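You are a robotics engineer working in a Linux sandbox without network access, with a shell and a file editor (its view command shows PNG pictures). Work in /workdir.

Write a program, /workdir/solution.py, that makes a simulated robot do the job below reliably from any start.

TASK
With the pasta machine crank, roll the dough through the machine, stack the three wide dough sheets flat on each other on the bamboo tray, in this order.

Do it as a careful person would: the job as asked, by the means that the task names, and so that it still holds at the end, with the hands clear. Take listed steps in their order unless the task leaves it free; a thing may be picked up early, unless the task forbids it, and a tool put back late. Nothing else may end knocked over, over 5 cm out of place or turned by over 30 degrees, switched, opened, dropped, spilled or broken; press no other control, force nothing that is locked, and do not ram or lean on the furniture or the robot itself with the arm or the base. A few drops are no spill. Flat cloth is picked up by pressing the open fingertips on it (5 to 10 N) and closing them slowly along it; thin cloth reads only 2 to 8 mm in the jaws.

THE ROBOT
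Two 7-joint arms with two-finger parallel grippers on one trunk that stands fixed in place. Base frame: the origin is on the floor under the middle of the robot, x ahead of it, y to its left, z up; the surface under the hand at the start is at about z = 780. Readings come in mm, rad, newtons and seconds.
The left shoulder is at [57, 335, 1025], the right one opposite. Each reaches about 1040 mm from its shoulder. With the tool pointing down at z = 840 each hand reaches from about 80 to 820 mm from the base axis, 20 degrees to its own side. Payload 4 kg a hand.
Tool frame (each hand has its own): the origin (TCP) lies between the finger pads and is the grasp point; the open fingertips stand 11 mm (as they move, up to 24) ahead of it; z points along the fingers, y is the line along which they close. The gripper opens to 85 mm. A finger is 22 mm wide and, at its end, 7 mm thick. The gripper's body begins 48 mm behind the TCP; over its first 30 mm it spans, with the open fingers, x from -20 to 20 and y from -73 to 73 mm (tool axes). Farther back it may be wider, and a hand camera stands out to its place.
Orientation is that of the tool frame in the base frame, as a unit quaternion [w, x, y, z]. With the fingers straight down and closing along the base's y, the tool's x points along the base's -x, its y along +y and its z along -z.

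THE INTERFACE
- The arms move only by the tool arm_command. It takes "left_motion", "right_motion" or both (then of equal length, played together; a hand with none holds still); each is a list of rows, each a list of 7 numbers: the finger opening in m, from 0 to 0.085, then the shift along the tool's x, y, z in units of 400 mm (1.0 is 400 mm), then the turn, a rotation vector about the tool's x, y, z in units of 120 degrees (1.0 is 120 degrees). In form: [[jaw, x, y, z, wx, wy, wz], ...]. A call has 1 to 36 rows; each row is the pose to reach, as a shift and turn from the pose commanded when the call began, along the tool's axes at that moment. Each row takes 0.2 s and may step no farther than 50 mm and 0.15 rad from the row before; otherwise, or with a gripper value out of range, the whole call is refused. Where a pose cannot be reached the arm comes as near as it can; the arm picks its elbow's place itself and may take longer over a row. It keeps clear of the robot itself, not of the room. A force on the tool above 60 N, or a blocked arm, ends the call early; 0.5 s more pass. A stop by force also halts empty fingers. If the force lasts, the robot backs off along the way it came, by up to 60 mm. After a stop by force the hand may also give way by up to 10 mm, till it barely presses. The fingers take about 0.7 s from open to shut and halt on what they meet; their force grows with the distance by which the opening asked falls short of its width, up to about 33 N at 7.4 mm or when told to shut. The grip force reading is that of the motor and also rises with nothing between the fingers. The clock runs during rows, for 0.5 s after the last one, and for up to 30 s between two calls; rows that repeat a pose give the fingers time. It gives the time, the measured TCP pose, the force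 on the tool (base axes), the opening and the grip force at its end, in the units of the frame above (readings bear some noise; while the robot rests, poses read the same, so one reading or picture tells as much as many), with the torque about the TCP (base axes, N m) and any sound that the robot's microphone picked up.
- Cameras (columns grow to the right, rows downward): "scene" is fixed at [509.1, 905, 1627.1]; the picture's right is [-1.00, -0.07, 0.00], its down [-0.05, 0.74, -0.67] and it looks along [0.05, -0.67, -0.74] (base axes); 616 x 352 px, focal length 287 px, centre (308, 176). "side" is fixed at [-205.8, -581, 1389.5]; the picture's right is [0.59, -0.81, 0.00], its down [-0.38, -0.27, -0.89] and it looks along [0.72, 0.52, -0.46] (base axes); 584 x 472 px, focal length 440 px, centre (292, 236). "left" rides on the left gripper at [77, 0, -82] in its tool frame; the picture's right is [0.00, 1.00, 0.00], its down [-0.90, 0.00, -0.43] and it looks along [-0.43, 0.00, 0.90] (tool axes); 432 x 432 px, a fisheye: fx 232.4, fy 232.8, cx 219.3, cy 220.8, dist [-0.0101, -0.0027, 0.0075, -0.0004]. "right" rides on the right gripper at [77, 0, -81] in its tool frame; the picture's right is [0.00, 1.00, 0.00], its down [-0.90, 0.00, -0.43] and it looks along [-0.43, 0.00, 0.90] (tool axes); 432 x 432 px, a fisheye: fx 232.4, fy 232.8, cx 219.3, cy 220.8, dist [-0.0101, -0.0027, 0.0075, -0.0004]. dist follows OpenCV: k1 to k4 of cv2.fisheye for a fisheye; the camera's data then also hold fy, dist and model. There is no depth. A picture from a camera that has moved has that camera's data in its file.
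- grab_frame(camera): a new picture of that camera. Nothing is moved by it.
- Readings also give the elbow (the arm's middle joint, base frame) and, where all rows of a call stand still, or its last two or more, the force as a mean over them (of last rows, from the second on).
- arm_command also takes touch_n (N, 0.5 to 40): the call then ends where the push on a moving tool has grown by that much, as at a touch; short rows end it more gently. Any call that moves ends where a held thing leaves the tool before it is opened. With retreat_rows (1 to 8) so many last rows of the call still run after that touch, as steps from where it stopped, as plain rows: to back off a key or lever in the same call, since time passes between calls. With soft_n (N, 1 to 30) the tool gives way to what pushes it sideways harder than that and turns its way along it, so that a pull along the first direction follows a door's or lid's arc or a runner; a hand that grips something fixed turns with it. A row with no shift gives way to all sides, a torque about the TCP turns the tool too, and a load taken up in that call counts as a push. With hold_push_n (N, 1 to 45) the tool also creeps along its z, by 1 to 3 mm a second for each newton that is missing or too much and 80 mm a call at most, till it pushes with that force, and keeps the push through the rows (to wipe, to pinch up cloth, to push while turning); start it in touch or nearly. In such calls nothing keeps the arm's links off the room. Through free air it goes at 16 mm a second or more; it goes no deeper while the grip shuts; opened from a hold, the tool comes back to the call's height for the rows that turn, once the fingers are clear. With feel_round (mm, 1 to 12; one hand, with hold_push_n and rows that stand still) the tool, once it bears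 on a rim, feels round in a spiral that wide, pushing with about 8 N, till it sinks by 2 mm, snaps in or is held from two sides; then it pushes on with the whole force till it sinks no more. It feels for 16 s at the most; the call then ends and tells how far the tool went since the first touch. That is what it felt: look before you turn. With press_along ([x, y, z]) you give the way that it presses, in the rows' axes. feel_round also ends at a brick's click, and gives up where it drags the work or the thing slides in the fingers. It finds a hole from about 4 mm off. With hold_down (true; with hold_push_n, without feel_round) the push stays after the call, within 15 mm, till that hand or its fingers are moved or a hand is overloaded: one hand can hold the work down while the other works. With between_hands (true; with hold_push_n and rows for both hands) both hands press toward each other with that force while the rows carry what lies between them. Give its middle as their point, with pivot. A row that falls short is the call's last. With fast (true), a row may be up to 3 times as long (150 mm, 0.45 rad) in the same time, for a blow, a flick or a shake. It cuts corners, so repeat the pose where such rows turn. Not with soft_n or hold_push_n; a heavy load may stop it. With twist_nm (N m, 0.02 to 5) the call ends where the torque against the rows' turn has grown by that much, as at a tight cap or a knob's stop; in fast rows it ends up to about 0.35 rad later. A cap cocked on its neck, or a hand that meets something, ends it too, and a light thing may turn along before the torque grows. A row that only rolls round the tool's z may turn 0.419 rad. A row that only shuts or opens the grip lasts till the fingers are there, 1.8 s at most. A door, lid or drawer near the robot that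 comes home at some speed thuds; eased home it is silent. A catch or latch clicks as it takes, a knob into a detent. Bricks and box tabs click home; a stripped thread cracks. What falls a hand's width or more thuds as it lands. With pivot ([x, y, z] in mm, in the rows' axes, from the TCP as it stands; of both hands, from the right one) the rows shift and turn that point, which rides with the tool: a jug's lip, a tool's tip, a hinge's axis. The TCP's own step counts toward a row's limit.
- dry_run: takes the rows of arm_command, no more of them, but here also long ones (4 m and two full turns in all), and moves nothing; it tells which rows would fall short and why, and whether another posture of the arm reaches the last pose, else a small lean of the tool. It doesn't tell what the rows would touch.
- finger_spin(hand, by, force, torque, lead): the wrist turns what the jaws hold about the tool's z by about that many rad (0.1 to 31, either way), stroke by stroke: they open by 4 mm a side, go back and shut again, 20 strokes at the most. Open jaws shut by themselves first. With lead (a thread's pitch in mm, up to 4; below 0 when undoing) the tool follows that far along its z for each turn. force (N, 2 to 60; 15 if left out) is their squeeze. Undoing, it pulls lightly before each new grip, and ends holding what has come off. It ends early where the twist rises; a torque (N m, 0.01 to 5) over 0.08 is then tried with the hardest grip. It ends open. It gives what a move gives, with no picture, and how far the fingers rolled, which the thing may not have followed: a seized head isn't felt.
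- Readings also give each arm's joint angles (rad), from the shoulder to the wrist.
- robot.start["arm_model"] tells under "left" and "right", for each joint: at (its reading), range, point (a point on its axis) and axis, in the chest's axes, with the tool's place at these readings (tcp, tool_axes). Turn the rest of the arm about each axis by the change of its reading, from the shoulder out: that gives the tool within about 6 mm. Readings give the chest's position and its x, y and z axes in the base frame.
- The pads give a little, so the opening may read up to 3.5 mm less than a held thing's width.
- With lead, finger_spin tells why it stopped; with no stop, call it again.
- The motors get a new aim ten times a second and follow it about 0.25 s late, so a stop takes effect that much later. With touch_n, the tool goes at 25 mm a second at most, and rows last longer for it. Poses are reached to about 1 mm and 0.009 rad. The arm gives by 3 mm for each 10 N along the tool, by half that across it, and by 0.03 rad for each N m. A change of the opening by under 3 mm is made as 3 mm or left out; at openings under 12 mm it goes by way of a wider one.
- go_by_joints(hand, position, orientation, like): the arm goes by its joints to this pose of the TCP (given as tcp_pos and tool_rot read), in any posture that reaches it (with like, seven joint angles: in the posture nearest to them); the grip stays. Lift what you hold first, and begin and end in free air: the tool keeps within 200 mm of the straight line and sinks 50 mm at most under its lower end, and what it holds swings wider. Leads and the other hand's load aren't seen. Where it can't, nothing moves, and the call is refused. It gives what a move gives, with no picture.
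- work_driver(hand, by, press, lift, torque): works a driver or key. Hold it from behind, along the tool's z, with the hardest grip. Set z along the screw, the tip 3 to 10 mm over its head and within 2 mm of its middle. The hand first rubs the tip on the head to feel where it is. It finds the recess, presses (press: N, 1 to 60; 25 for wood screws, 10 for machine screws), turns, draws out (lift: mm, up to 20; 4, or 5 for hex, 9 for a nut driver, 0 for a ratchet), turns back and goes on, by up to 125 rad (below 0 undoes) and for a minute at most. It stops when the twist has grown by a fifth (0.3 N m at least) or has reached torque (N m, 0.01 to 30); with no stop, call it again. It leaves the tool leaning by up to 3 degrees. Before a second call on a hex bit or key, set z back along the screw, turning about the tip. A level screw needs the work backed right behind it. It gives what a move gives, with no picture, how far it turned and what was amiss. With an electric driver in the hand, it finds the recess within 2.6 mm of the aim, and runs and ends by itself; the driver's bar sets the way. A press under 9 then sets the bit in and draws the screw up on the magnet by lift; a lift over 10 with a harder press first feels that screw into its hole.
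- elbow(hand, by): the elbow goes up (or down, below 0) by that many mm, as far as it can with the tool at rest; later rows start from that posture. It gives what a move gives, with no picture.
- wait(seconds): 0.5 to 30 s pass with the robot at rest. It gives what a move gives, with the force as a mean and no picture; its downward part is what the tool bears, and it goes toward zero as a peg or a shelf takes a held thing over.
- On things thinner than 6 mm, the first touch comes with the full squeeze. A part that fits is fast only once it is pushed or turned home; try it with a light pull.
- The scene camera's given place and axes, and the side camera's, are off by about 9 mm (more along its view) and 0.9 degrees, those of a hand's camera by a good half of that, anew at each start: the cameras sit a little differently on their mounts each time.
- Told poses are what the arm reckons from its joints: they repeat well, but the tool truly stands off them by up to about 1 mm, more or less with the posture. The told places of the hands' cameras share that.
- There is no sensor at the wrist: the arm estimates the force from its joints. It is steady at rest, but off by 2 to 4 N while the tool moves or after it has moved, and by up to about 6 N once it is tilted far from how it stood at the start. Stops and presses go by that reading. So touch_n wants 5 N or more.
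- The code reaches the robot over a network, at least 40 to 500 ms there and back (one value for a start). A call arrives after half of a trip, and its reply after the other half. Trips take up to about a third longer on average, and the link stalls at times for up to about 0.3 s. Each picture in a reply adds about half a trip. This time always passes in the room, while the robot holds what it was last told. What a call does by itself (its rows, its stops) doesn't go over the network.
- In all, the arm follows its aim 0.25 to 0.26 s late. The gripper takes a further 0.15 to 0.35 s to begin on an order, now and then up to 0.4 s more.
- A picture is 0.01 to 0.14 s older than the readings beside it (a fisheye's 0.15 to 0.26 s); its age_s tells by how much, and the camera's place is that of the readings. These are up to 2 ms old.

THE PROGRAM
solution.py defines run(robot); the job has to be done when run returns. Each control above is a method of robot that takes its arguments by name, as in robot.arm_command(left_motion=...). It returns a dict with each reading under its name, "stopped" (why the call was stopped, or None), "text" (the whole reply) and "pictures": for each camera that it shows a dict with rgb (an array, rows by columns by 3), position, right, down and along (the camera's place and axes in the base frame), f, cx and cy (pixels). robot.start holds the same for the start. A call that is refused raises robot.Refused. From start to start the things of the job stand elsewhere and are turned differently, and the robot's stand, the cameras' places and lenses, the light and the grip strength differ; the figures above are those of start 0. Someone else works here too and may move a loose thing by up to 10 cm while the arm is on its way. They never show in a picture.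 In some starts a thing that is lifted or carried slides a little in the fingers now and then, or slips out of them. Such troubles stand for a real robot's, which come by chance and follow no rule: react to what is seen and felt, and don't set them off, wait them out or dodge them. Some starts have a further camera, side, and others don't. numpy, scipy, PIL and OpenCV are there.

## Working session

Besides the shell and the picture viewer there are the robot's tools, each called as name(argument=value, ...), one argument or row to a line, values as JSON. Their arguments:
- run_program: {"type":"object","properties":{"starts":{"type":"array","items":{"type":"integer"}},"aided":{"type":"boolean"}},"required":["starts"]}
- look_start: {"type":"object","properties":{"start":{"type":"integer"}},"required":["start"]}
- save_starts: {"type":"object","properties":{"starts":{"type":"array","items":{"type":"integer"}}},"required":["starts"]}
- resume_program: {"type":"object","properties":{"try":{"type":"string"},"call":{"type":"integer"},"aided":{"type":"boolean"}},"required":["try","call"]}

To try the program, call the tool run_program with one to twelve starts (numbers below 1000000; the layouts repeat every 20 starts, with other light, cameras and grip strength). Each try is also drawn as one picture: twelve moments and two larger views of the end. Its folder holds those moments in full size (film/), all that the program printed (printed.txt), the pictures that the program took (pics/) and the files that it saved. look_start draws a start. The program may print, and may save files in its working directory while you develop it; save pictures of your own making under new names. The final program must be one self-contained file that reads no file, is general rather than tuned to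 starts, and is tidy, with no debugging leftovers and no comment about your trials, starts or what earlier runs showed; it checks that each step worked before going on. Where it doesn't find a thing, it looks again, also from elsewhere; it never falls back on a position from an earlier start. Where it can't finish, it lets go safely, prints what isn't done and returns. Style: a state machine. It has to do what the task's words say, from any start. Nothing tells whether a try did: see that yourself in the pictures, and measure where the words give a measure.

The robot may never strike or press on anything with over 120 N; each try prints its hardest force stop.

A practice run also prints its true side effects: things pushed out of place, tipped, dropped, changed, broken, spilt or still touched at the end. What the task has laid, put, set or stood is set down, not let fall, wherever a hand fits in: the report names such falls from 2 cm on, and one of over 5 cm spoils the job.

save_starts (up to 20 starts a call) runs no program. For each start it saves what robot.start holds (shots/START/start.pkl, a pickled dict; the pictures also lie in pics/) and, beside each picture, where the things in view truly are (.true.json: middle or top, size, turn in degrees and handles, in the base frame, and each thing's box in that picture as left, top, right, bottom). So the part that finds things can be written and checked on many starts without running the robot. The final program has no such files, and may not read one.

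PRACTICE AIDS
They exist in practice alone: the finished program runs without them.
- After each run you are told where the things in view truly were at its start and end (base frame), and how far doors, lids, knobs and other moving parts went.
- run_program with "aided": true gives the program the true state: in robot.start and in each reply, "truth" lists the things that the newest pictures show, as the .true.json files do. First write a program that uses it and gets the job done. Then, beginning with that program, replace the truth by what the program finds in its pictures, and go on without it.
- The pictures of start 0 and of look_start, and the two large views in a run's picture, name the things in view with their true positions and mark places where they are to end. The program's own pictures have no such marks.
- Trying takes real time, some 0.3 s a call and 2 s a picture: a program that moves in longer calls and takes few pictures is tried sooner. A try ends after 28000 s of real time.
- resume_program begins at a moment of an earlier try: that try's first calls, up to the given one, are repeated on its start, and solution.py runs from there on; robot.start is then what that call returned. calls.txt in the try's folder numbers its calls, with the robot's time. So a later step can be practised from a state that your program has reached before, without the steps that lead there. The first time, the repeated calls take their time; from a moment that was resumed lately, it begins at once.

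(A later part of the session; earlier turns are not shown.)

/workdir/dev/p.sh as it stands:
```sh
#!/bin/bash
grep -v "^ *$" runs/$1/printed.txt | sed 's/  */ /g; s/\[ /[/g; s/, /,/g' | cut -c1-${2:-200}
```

```bash
cd /workdir && wc -l dev/main.py && cat dev/main.py | sed -n 1,520p
```

```text
851 dev/main.py
"""Crank the dough through the pasta machine, then stack the three wide sheets on the bamboo tray.

The right hand turns the crank and carries each sheet by a fold pinched up near one end. The left
hand watches the tray and pats the folds flat. Lengths are in mm, angles in degrees, forces in N.
"""
from collections import Counter, namedtuple
from itertools import chain

import cv2
import numpy as np
from scipy import ndimage
from scipy.optimize import least_squares
from scipy.spatial.transform import Rotation

X, Y, Z = np.eye(3)
CAMERA_IN = np.diag([-1.0, 1.0, -1.0])   # fingers down, hand camera on the robot's side
CAMERA_OUT = np.diag([1.0, -1.0, -1.0])  # fingers down, hand camera on the far side

# Robot
WRIST_REACH = 724     # shoulder to wrist, with the elbow still a little bent
HAND_LENGTH = 334     # wrist to fingertips
TIP_REACH = 1042      # farthest level distance of the fingertips from the shoulder
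WIDE_OPEN = 85

# Table and tray
TABLE = 780
TRAY_FLOOR = TABLE + 10
CLEAR = TABLE + 180   # empty fingertips pass over everything on the table
CRUISE = TABLE + 295  # so does a hanging sheet

# Pasta machine
CRANK_RADIUS = 83
SHAFT_HEIGHT = TABLE + 100
FEED = np.array([195, -29, 21])     # from the middle of the handle's circle: along the shaft, forward, up
OUTLET = np.array([199, 75, -95])
STROKE = 30
MOST_TURNS = 5

# Sheets
SHEET_COUNT = 3
THICKNESS = 2.5
PINCH_INSET = 42      # from the sheet's end to the middle of the open fingers
PINCH_SPAN = 58
PINCH_SHIFT = 16      # the fingers move inward while closing, so the short end is drawn in, not the body
LEAST_GAP = 2.4       # asked to close farther than this, the fingers squeeze with all their force
STAGGER = 13          # each fold lies this much farther along the stack, so that the folds don't pile up
PEEL = [(0, 15), (6, 30), (18, 50), (40, 80)]  # (along, up): lifts the fold without pulling on the sheet
RISE = [(-14, 35), (0, 62), (50, 110)]         # takes the open fingers off the fold and goes on in the same manner

Pose = namedtuple('Pose', 'tcp axes jaw')
Outline = namedtuple('Outline', 'centre axis length width area')
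Sheet = namedtuple('Sheet', 'head tail axis')  # it is held near its head; the axis points to its tail
Tray = namedtuple('Tray', 'corner axes')       # the floor's near right corner, and the two edges from there


class Trouble(Exception):
    """The job cannot go on."""


# ---------------------------------------------------------------------------------------- geometry

def unit(vector):
    return vector / np.linalg.norm(vector)


def level(vector):
    return vector * [1, 1, 0]


def at_height(point, z):
    return np.array([point[0], point[1], z])


def apart(a, b):
    return np.linalg.norm(level(a - b), axis=-1)


def turn(axis, degrees):
    return Rotation.from_rotvec(unit(axis) * np.radians(degrees)).as_matrix()


def yaw_of(direction):
    """The turn about the vertical that takes the base's y to this direction."""
    return np.degrees(np.arctan2(-direction[0], direction[1]))


def angle_between(a, b):
    return Rotation.from_matrix(a.T @ b).magnitude()


def tips_ahead(jaw):
    """How far the fingertips stand ahead of the TCP; they swing forward as they close."""
    return np.sqrt(57.5 ** 2 - (jaw / 2 - 5.5) ** 2) - 33


def by_tips(tips, axes, jaw):
    return Pose(tips - axes[:, 2] * tips_ahead(jaw), axes, jaw)


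def line(start, end, step):
    """Rows from one pose to another."""
    twist = Rotation.from_matrix(start.axes.T @ end.axes).as_rotvec()
    count = int(max(np.linalg.norm(end.tcp - start.tcp) / step, np.linalg.norm(twist) / 0.13)) + 1
    return [Pose(start.tcp + part * (end.tcp - start.tcp),
                 start.axes @ Rotation.from_rotvec(part * twist).as_matrix(),
                 start.jaw + part * (end.jaw - start.jaw)) for part in np.arange(1, count + 1) / count]


# -------------------------------------------------------------------------------------------- arms

class Kinematics:
    """The arm's model, used to choose a posture."""

    def __init__(self, start, side):
        model = start['arm_model'][side]
        chest, origin = np.array(start['chest axes']).T, np.array(start['chest position'])
        self.home = np.array(model['at'])
        self.low, self.high = np.array(model['range']).T
        self.points = np.array(model['point']) @ chest.T + origin
        self.hinges = np.array(model['axis']) @ chest.T
        self.tcp = chest @ model['tcp'] + origin
        self.axes = chest @ np.array(model['tool_axes']).T

    def forward(self, angles):
        """The TCP, the tool's axes and the elbow."""
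        turns = Rotation.from_rotvec(self.hinges * (angles - self.home)[:, None]).as_matrix()
        axes, shift, joints = np.eye(3), np.zeros(3), []
        for joint_turn, point in zip(turns, self.points):
            joints.append(axes @ point + shift)
            shift = shift + axes @ (point - joint_turn @ point)
            axes = axes @ joint_turn
        return axes @ self.tcp + shift, axes @ self.axes, joints[3]

    def posture(self, pose, seed, elbow_y=None):
        """Joint angles for the pose, near the six angles of the seed; the wrist rolls as it must."""
        def misfit(angles):
            tcp, axes, elbow = self.forward(angles)
            return np.r_[tcp - pose.tcp, 300 * Rotation.from_matrix(axes @ pose.axes.T).as_rotvec(),
                         0.3 * (angles[:6] - seed), 0 if elbow_y is None else 0.03 * (elbow[1] - elbow_y)]

        fits = [least_squares(misfit, [*seed, roll], bounds=(self.low + 0.1, self.high - 0.1), max_nfev=60)
                for roll in (-2.2, 0, 2.2)]
        return min(fits, key=lambda fit: fit.cost).x


class Arm:
    def __init__(self, robot, side):
        self.robot, self.side = robot, side
        self.shoulder = np.array([60, 330 if side == 'left' else -330, 1025.0])
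        self.kinematics = Kinematics(robot.start, side)
        self.camera_offset = np.zeros(3)  # how far the camera sits off its given place, in tool axes
        self.reply = robot.start
        self.aim = self.measured

    @property
    def measured(self):
        w, x, y, z = self.reply[f'{self.side}_tool_rot']
        return Pose(np.array(self.reply[f'{self.side}_tcp_pos'], float), Rotation.from_quat([x, y, z, w]).as_matrix(),
                    min(self.reply[f'{self.side}_grip_width'], WIDE_OPEN))

    @property
    def tips(self):
        tcp, axes, jaw = self.measured
        return tcp + axes[:, 2] * tips_ahead(jaw)

    @property
    def squeeze(self):
        return self.reply[f'{self.side}_grasp_force']

    @property
    def arrived(self):
        tcp, axes, _ = self.measured
        return np.linalg.norm(tcp - self.aim.tcp) < 5 and angle_between(axes, self.aim.axes) < 0.1

    @property
    def lost_load(self):
        return 'left the tool' in (self.reply['stopped'] or '')

    def look(self):
        picture = dict(self.robot.grab_frame(camera=self.side)['pictures'][self.side])
        picture['position'] = picture['position'] + self.aim.axes @ self.camera_offset
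        return picture

    def tilt_for(self, tips, reach=WRIST_REACH):
        """How far from the vertical the fingers must point outward to get there."""
        offset = tips - self.shoulder
        span = np.linalg.norm(offset, axis=-1)
        slack = np.arccos(np.clip((span ** 2 + HAND_LENGTH ** 2 - reach ** 2) / (2 * HAND_LENGTH * span), -1, 1))
        return np.degrees(np.maximum(0, np.arccos(-offset[..., 2] / span) - slack))

    def over(self, tips, jaw, yaw=0.0, tilt=None):
        """The pose with the fingertips there, pointing as nearly down as the reach allows."""
        tilt = self.tilt_for(tips) if tilt is None else tilt
        return by_tips(tips, turn(np.cross(tips - self.shoulder, Z), tilt) @ turn(Z, yaw) @ CAMERA_OUT, jaw)

    def play(self, poses, **options):
        """Goes through the poses, one a row. Tells whether it came to the end."""
        for first in range(0, len(poses), 36):
            part, (tcp, axes, _) = poses[first:first + 36], self.aim
            rows = [np.r_[np.clip(pose.jaw, 0, WIDE_OPEN) / 1000, axes.T @ (pose.tcp - tcp) / 400,
                          Rotation.from_matrix(axes.T @ pose.axes).as_rotvec() / np.radians(120)].tolist()
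                    for pose in part]
            self.reply = self.robot.arm_command(**{f'{self.side}_motion': rows}, **options)
            self.aim = part[-1]
            cut_short = bool(self.reply['stopped']) or ('out of reach' in self.reply['text'] and not self.arrived)
            if cut_short or 'hold_push_n' in options:
                self.aim = self.measured._replace(jaw=self.aim.jaw)
            if cut_short:
                return False
        return True

    def attempt(self, *poses, step=35, **options):
        """Goes in straight lines from pose to pose. Tells whether it came to the end."""
        return self.play([row for start, end in zip((self.aim,) + poses, poses) for row in line(start, end, step)],
                         **options)

    def move(self, *poses, step=35):
        if not self.attempt(*poses, step=step):
            raise Trouble(f"the {self.side} arm was held up ({self.reply['stopped'] or 'out of reach'})")

    def jaws(self, opening):
        self.play([self.aim._replace(jaw=opening)])

    def swing(self, pose, elbow_y=None):
        """Goes to the pose by its joints, with the elbow up, or leaning inward to elbow_y."""
        if elbow_y is None:
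            offset = pose.tcp - self.shoulder
            seed = [np.arctan2(offset[1], offset[0]) * self.kinematics.hinges[0, 2], 0.5, 0, 1.3, 0, 1.3]
        else:
            seed = [0.4, 0.5, 1.1, 1.4, -0.4, 1.5]
        x, y, z, w = Rotation.from_matrix(pose.axes).as_quat().tolist()
        self.reply = self.robot.go_by_joints(hand=self.side, position=pose.tcp.tolist(), orientation=[w, x, y, z],
                                             like=self.kinematics.posture(pose, seed, elbow_y).tolist())
        if self.reply['stopped']:
            self.aim = self.measured
            raise Trouble(f"the {self.side} arm was held up ({self.reply['stopped']})")
        self.aim = pose._replace(jaw=self.aim.jaw)

    def glide(self, yaw, stations, fast=False):
        """Moves without jerks through stations of (fingertips, yaw, mm a row), beginning at the given yaw."""
        knots = np.array([[*self.tips, yaw]] + [[*tips, station_yaw] for tips, station_yaw, _ in stations])
        lengths = np.linalg.norm(np.diff(knots[:, :3], axis=0), axis=1)
        times = np.r_[0, np.cumsum(lengths / [speed for _, _, speed in stations])]
        step_limit, turn_limit, tilt_rate = (147, 0.435, 11.5) if fast else (49, 0.145, 5.7)
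        while True:
            fine = np.arange(-2.9, times[-1] + 3.9, 0.1)
            path = np.array([np.interp(fine, times, column) for column in knots.T]).T
            path = ndimage.gaussian_filter1d(path, 13, axis=0, mode='nearest')[10::10]
            path[-1] = knots[-1]
            rows = np.arange(len(path))
            tilts = (self.tilt_for(path[:, :3]) - tilt_rate * abs(rows[:, None] - rows)).max(axis=1)
            poses = [self.over(point[:3], self.aim.jaw, point[3], tilt) for point, tilt in zip(path, tilts)]
            if all(np.linalg.norm(a.tcp - b.tcp) < step_limit and angle_between(a.axes, b.axes) < turn_limit
                   for a, b in zip(poses, poses[1:])):
                return self.play(line(self.aim, poses[0], 35) + poses[1:], **({'fast': True} if fast else {}))
            times *= 1.05


# ------------------------------------------------------------------------------------------ vision

def project(picture, points):
    """The column and row at which points of the base frame appear."""
    local = (points - picture['position']) @ np.array([picture['right'], picture['down'], picture['along']]).T
    if picture.get('model') == 'fisheye':
        radius = np.hypot(local[..., 0], local[..., 1]) + 1e-9
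        angle = np.arctan2(radius, local[..., 2])
        scale = angle * np.polyval([*picture['dist'][::-1], 1], angle ** 2) / radius
    else:
        scale = 1 / np.maximum(local[..., 2], 1)
    return np.stack([picture['cx'] + picture['f'] * scale * local[..., 0],
                     picture['cy'] + picture.get('fy', picture['f']) * scale * local[..., 1]], axis=-1)


class Plan:
    """A picture redrawn as seen from above, on a level square about a point."""

    def __init__(self, picture, centre, half, cell=1.0):
        steps = np.arange(-half, half, cell)
        self.cell = cell
        self.points = centre + steps[:, None, None] * X + steps[None, :, None] * Y
        pixels = project(picture, self.points).astype(np.float32)
        self.rgb = cv2.remap(np.asarray(picture['rgb'], np.float32), pixels, None, cv2.INTER_LINEAR)

    def colours(self, blur=1.0):
        return np.moveaxis(cv2.GaussianBlur(self.rgb, (0, 0), blur / self.cell), -1, 0)

    def morph(self, image, operation, size):
        width = int(size / self.cell) // 2 * 2 + 1
        disc = cv2.getStructuringElement(cv2.MORPH_ELLIPSE, (width, width))
        return cv2.morphologyEx(image.astype(np.uint8), operation, disc)

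    def patches(self, mask, least_area):
        """The points of each connected patch, largest first."""
        count, labels, stats, _ = cv2.connectedComponentsWithStats(mask.astype(np.uint8))
        found = [self.points[labels == label] for label in range(1, count)
                 if stats[label, cv2.CC_STAT_AREA] * self.cell ** 2 >= least_area]
        return sorted(found, key=len, reverse=True)

    def outline(self, patch):
        """The rectangle that has the patch's moments."""
        spread, axes = np.linalg.eigh(np.cov(patch[:, :2].T))
        width, length = np.sqrt(12 * np.maximum(spread, 0))
        return Outline(patch.mean(axis=0), np.r_[axes[:, 1], 0], length, width, len(patch) * self.cell ** 2)


def orange_things(plan):
    """Bright orange patches, together with their shaded sides and highlights."""
    red, green, blue = plan.colours()
    yellowish = (green - blue > 25) & (blue < 0.4 * red) & (red > 0.85 * green)
    bright = yellowish & (red > 125) & (green < 0.8 * red)
    mask = yellowish & plan.morph(bright, cv2.MORPH_DILATE, 15)
    patches = plan.patches(plan.morph(plan.morph(mask, cv2.MORPH_CLOSE, 11), cv2.MORPH_OPEN, 9), 400)
    return [shape for shape in map(plan.outline, patches) if shape.area < 8000]


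def find_handle(picture, near):
    rods = [shape for shape in orange_things(Plan(picture, near, 170)) if shape.length > 1.6 * shape.width]
    return min(rods, key=lambda shape: apart(shape.centre, near), default=None)


def triangulate(sightings):
    """From sightings of (camera place, tool axes, a point on the ray): the thing's place and the camera's offset."""
    terms, targets = [], []
    for place, axes, point in sightings:
        ray = unit(point - place)
        across = np.eye(3) - np.outer(ray, ray)
        terms.append(np.hstack([across, -across @ axes]))
        targets.append(across @ place)
    answer = np.linalg.lstsq(np.vstack(terms), np.concatenate(targets), rcond=None)[0]
    return answer[:3], answer[3:]


def dough_on_table(plan):
    """Dough is warmer in colour than the mat, its glare and the flour, both in light and in shade."""
    red, green, blue = plan.colours()
    warmth = (red - blue) / (red + blue + 20)
    even = plan.morph(green, cv2.MORPH_GRADIENT, 5) < 12
    pale = plan.morph(even & (green > 120) & (red > 0.82 * green) & (red < 1.14 * green), cv2.MORPH_ERODE, 13) > 0
    sample = np.sort(warmth[pale & (warmth < 0.3)])[-int(2500 / plan.cell ** 2):]
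    if not len(sample):
        return np.zeros_like(pale)
    least = max(np.median(sample) - 0.07, np.median(sample) / 4, 0.008)
    return (warmth > least) & (green > 0.85 * red) & (red > 0.45 * green) & (green > 55)


def dough_cover(plan, start, axis, length):
    """The share of a narrow strip of the table that dough covers."""
    offsets = plan.points - (start + length / 2 * axis)
    strip = (abs(offsets @ axis) < length / 2) & (abs(offsets @ np.cross(Z, axis)) < 18)
    return dough_on_table(plan)[strip].mean()


def dough_piece_at(picture, place):
    plan = Plan(picture, place, 110)
    patches = plan.patches(plan.morph(dough_on_table(plan), cv2.MORPH_OPEN, 15), 1000)
    return any(apart(shape.centre, place) < 35 and shape.length < 105 for shape in map(plan.outline, patches))


def find_sheets(plan, toward):
    """The wide sheets that lie on the table, each with its tail pointing more or less that way."""
    red = plan.colours()[0]
    mask = dough_on_table(plan)
    grooves, _ = ndimage.label(red < 0.88 * plan.morph(red, cv2.MORPH_CLOSE, 9), np.ones((3, 3)))
    for label, box in enumerate(ndimage.find_objects(grooves), 1):
        if max(grooves[box].shape) > 20:
            mask[box] &= grooves[box] != label
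    depth = ndimage.distance_transform_edt(mask)
    cores, count = ndimage.label(depth > 14)
    distance, nearest = ndimage.distance_transform_edt(cores == 0, return_indices=True)
    owner = np.where(mask & (distance < 21), cores[tuple(nearest)], 0)
    sheets = []
    for patch in (plan.points[owner == label] for label in range(1, count + 1)):
        shape = plan.outline(patch)
        if 110 < shape.length < 250 and 38 < shape.width < 85 and shape.area > 0.8 * shape.length * shape.width:
            axis = shape.axis * np.sign(shape.axis @ toward)
            offsets = patch - shape.centre
            spine = offsets[abs(offsets @ np.cross(Z, axis)) < 10] @ axis
            head, tail = (at_height(shape.centre + end * axis, TABLE) for end in (spine.min(), spine.max()))
            sheets.append(Sheet(head, tail, axis))
    return sheets


def spot_tray(picture):
    """The middle of the largest stretch of light brown weave within reach."""
    plan = Plan(picture, np.array([600, 100, TRAY_FLOOR]), 900, 8.0)
    red, green, blue = plan.colours(8)
    weave = (red > 1.12 * green) & (green > 0.6 * red) & (abs(plan.points[..., 0] - 600) < 420)
    score = ndimage.uniform_filter(weave * green, int(280 / plan.cell))
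    return plan.points.reshape(-1, 3)[score.argmax()] if score.max() > 35 else None


def find_tray(picture, near):
    plan = Plan(picture, at_height(near, TRAY_FLOOR), 400, 2.0)
    red, green, _ = plan.colours(3)
    redness = (red - green) / (red + green + 20)
    lit = (apart(plan.points, near) < 130) & (redness > 0.03) & (red > 80)
    if lit.sum() < 1000:
        return None
    mask = plan.morph(redness > np.median(redness[lit]) - 0.065, cv2.MORPH_OPEN, 10)
    for patch in plan.patches(mask, 35000):
        _, sides, angle = cv2.minAreaRect(patch[:, :2].astype(np.float32))
        if apart(patch, near).min() < 60 and 220 < min(sides) and max(sides) < 470:
            axes = turn(Z, (angle + 45) % 90 - 45)
            return Tray(axes @ np.percentile(patch @ axes, 0.5, axis=0), axes)
    return None


def unchanged(before, after, centre):
    """Whether the fine pattern about a point is the same in two pictures."""
    plans = [Plan(picture, centre, 90) for picture in (before, after)]
    return np.corrcoef([(plan.colours(1.5)[0] - plan.colours(5)[0]).ravel() for plan in plans])[0, 1] > 0.75


def find_stack(picture, near, toward):
    plan = Plan(picture, near, 240)
    plan.rgb[plan.colours(2)[1] < 110] = 0
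    return min(find_sheets(plan, toward), key=lambda stack: apart(stack.head, near), default=None)


def measure_stack(picture, head, axis):
    """The length of the pile that begins there and the width of its middle part."""
    middle = head + 75 * axis
    plan = Plan(picture, middle, 160)
    red, green, _ = plan.colours()
    lit, shaded = (green > 0.92 * red) & (green > 125), (green > 1.22 * red) & (green > 70)
    mask = plan.morph(lit | shaded, cv2.MORPH_OPEN, 33)
    for patch in plan.patches(mask, 3000):
        if apart(patch, middle).min() < 5:
            along, across = (patch - middle) @ axis, (patch - middle) @ np.cross(Z, axis)
            return np.ptp(along), np.ptp(across[abs(along) < 35])
    return 0, 0


def lifted_area(empty, laid, raised, tips):
    """How much pale dough has come up with the fingers over what was bare background while they were down."""
    empty, laid, raised = (Plan(picture, tips, 45).colours(2) for picture in (empty, laid, raised))
    bare = abs(laid - empty).max(axis=0) < 25
    pale = (raised[1] > 0.92 * raised[0]) & (raised[1] > np.maximum(115, laid[1] + 35))
    return int(ndimage.binary_opening(bare & pale, iterations=2).sum())


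# ----------------------------------------------------------------------------------- state machine

class Job:
    """Each state is a method that returns the next state, or None at the end."""

    def __init__(self, robot):
        self.robot = robot
        self.left, self.right = Arm(robot, 'left'), Arm(robot, 'right')
        self.setbacks = Counter()
        self.faults = []
        self.hub = None        # the middle of the handle's circle
        self.machine = None    # its axes: along the shaft, forward, up
        self.spoke = None      # from the hub to the handle
        self.turns = 0
        self.rolled = False
        self.tray = None
        self.tray_view = None  # the left hand's latest picture of the tray
        self.spot = None       # where the held end of a sheet goes on the tray
        self.way = None        # from there along the stack
        self.sheet = None
        self.fold = None       # where the sheet in work has been pinched up
        self.stacked = 0

    def run(self):
        state = self.find_crank
        try:
            while state:
                state = state()
        except (Trouble, self.robot.Refused) as trouble:
            self.faults.append(str(trouble))
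            self.let_go()
        self.report()

    def again(self, state, problem, limit=3):
        self.setbacks[problem, self.stacked] += 1
        if self.setbacks[problem, self.stacked] > limit:
            raise Trouble(problem)
        return state

    def room_views(self):
        for camera in ('scene', 'side'):
            if camera in self.robot.start['pictures']:
                yield self.robot.grab_frame(camera=camera)['pictures'][camera]

    # Rolling

    def handle_leads(self):
        """Places at which to look for the handle: orange things in any view, then along the table's front."""
        front = np.array([450, -200, SHAFT_HEIGHT - 30.0])
        for picture in chain([self.right.look()], self.room_views()):
            for shape in orange_things(Plan(picture, front, 550, 2.0)):
                if 200 < shape.centre[0] < 700:
                    yield shape.centre
        for y in (-200, 0, 200):
            yield front + y * Y

    def sight_handle(self, near):
        """Views from two sides, with the hand turned two ways, give the handle and calibrate the hand's camera."""
        arm, pivot = self.right, at_height(near, SHAFT_HEIGHT - 30)
        above = (CRANK_RADIUS + 85) * Z
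        try:
            arm.swing(Pose(pivot + above, CAMERA_IN, WIDE_OPEN), elbow_y=near[1] + 240)
        except self.robot.Refused:
            return None
        free_roll = -140 * np.sign(arm.reply['right_joint angles'][6])
        sightings, directions = [], []
        for lean, roll in ((-18, 0), (16, 0), (16, free_roll), (-18, free_roll)):
            pose = Pose(pivot + turn(X, lean) @ above, turn(X, lean) @ turn(Z, roll) @ CAMERA_IN, WIDE_OPEN)
            arm.attempt(pose, pose)
            picture = arm.look()
            rod = find_handle(picture, near)
            if rod is None:
                return None
            sightings.append((picture['position'], arm.aim.axes, rod.centre))
            directions.append(rod.axis * np.sign(rod.axis[0]))
        handle, offset = triangulate(sightings)
        if abs(handle[2] - SHAFT_HEIGHT) > CRANK_RADIUS + 15 or np.linalg.norm(offset) > 25:
            return None
        arm.camera_offset = arm.camera_offset + offset
```

```bash
cd /workdir && cat dev/wrap.py dev/skip.py dev/l.sh dev/ed.py
```

```text
# ---- dev logging
import time, traceback
np.set_printoptions(precision=1, suppress=True, linewidth=200)
class Spy:
    def __init__(s, robot): s._r = robot; s.truth = robot.start.get('truth'); s.t = robot.start['time']; s.n = 0
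    def __getattr__(s, k):
        a = getattr(s._r, k)
        if k in ('start', 'Refused'): return a
        def f(**kw):
            r = a(**kw); s.n += 1
            if r.get('truth'): s.truth = r['truth']
            s.t = r.get('time', s.t)
            if r.get('stopped') and 'touch_n' not in kw: print('<<', r['stopped'][11:17], r['stopped'].split(':')[-1][:32], end='>> ')
            
            return r
        return f
    def things(s, name): return [t for t in ((s.truth if isinstance(s.truth, list) else s.truth['things']) if s.truth else []) if t['name'] == name]
_jaws = Arm.jaws
def jaws(s, w):
    _jaws(s, w)
    if w < 8: print(f'[{w}]{s.measured.jaw}/{s.squeeze}', end=' ')
Arm.jaws = jaws
def _tap(name, fmt):
    f = globals()[name]
    def g(*a):
        r = f(*a); print(fmt(r), end=' '); return r
    globals()[name] = g
_tap('unchanged', lambda r: 'same' if r else 'MOVED'); _tap('lifted_area', lambda r: f'lifted{r}'); _tap('measure_stack', lambda r: f'stack{np.array(r).astype(int)}'); _tap('dough_piece_at', lambda r: f'piece{int(r)}')
def run(robot):
    robot = Spy(robot); j = Job(robot); T0 = time.time()
    if 'SETUP' in globals(): SETUP(j)
    def wrap(name):
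        f = getattr(j, name)
        def g():
            r = f(); a = j.right
            if name == 'find_crank': print('hub', j.hub, 'spoke', j.spoke, 'yaw', round(yaw_of(j.machine[:, 1]), 1), 'cam', a.camera_offset)
            if name == 'turn_crank': print('hub', j.hub, [c['now'] for c in robot.things('pasta machine crank')], f't{robot.t} wall{time.time()-T0:.0f}')
            if name == 'choose_spot':
                for t in robot.things('bamboo tray'): print('tray err', (j.tray.corner - t['centre'] - turn(Z, t['yaw'] + 90) @ [-210, -175, 0])[:2], end=' ')
                print('tilt', int(a.tilt_for(j.spot)))
            if name in ('pinch', 'lift', 'carry', 'lay'): print(f'{name} {a.measured.jaw}/{a.squeeze}' + f' #{robot.n}' * (name == 'lay'), end=' ')
            if name in ('release', 'check_stack'):
                S = [k for k in robot.things('dough sheet') if k['centre'][1] > 100]
                if S:
                    s = max(S, key=lambda k: k['centre'][2]); print(f"{name[:3]} top{s['top_z']-790:.0f}", np.sort((np.array(s['corners']) - j.spot) @ j.way).astype(int), end=' ')
                if name == 'check_stack': print(f't{robot.t} wall{time.time()-T0:.0f}')
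            return r
        setattr(j, name, g)
    for name in 'find_crank turn_crank choose_spot pinch lift carry lay release check_stack'.split(): wrap(name)
    try: j.run()
    except Exception: tb = traceback.format_exc(); print(tb[-700:]); print(" " * 2500); print(tb[-80:])
    else: print(' ' * 2500)

def SETUP(j):
    def skip(): j.rolled = True; return j.choose_spot
    j.turn_crank = skip
#!/bin/bash
for d in runs/$1_start*; do r=$(basename $d); echo "== ${r#*start}"; bash dev/p.sh $r 700 | sed 's/stopped in //; s/(right hand): the held thing left the tool; the comma/LEFT/; s/ lifted0//; s/ same//; s/The dough is rolled.*/OK/' | cut -c1-${2:-400}; done
import re
class Src:
    def __init__(s,f='dev/main.py'): s.f=f; s.s=open(f).read()
    def rep(s,a,b):
        assert a in s.s,a
        s.s=s.s.replace(a,b)
    def method(s,name,new):
        m=re.search(r'    def %s\(self.*?(?=\n    def |\n    @|\n    # [A-Z]\w+\n|\n\ndef |\n\n# -|\n\nclass )'%name,s.s,re.S); assert m,name
        s.s=s.s[:m.start()]+new.strip('\n')+('\n' if new.strip() else '')+s.s[m.end()+(0 if new.strip() else 1):]
    def func(s,name,new):
        m=re.search(r'^def %s\(.*?\n\n\n'%name,s.s,re.S|re.M); assert m,name
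        s.s=s.s[:m.start()]+(new.strip('\n')+'\n\n\n' if new.strip() else '')+s.s[m.end():]
    def save(s): open(s.f,'w').write(s.s)
```

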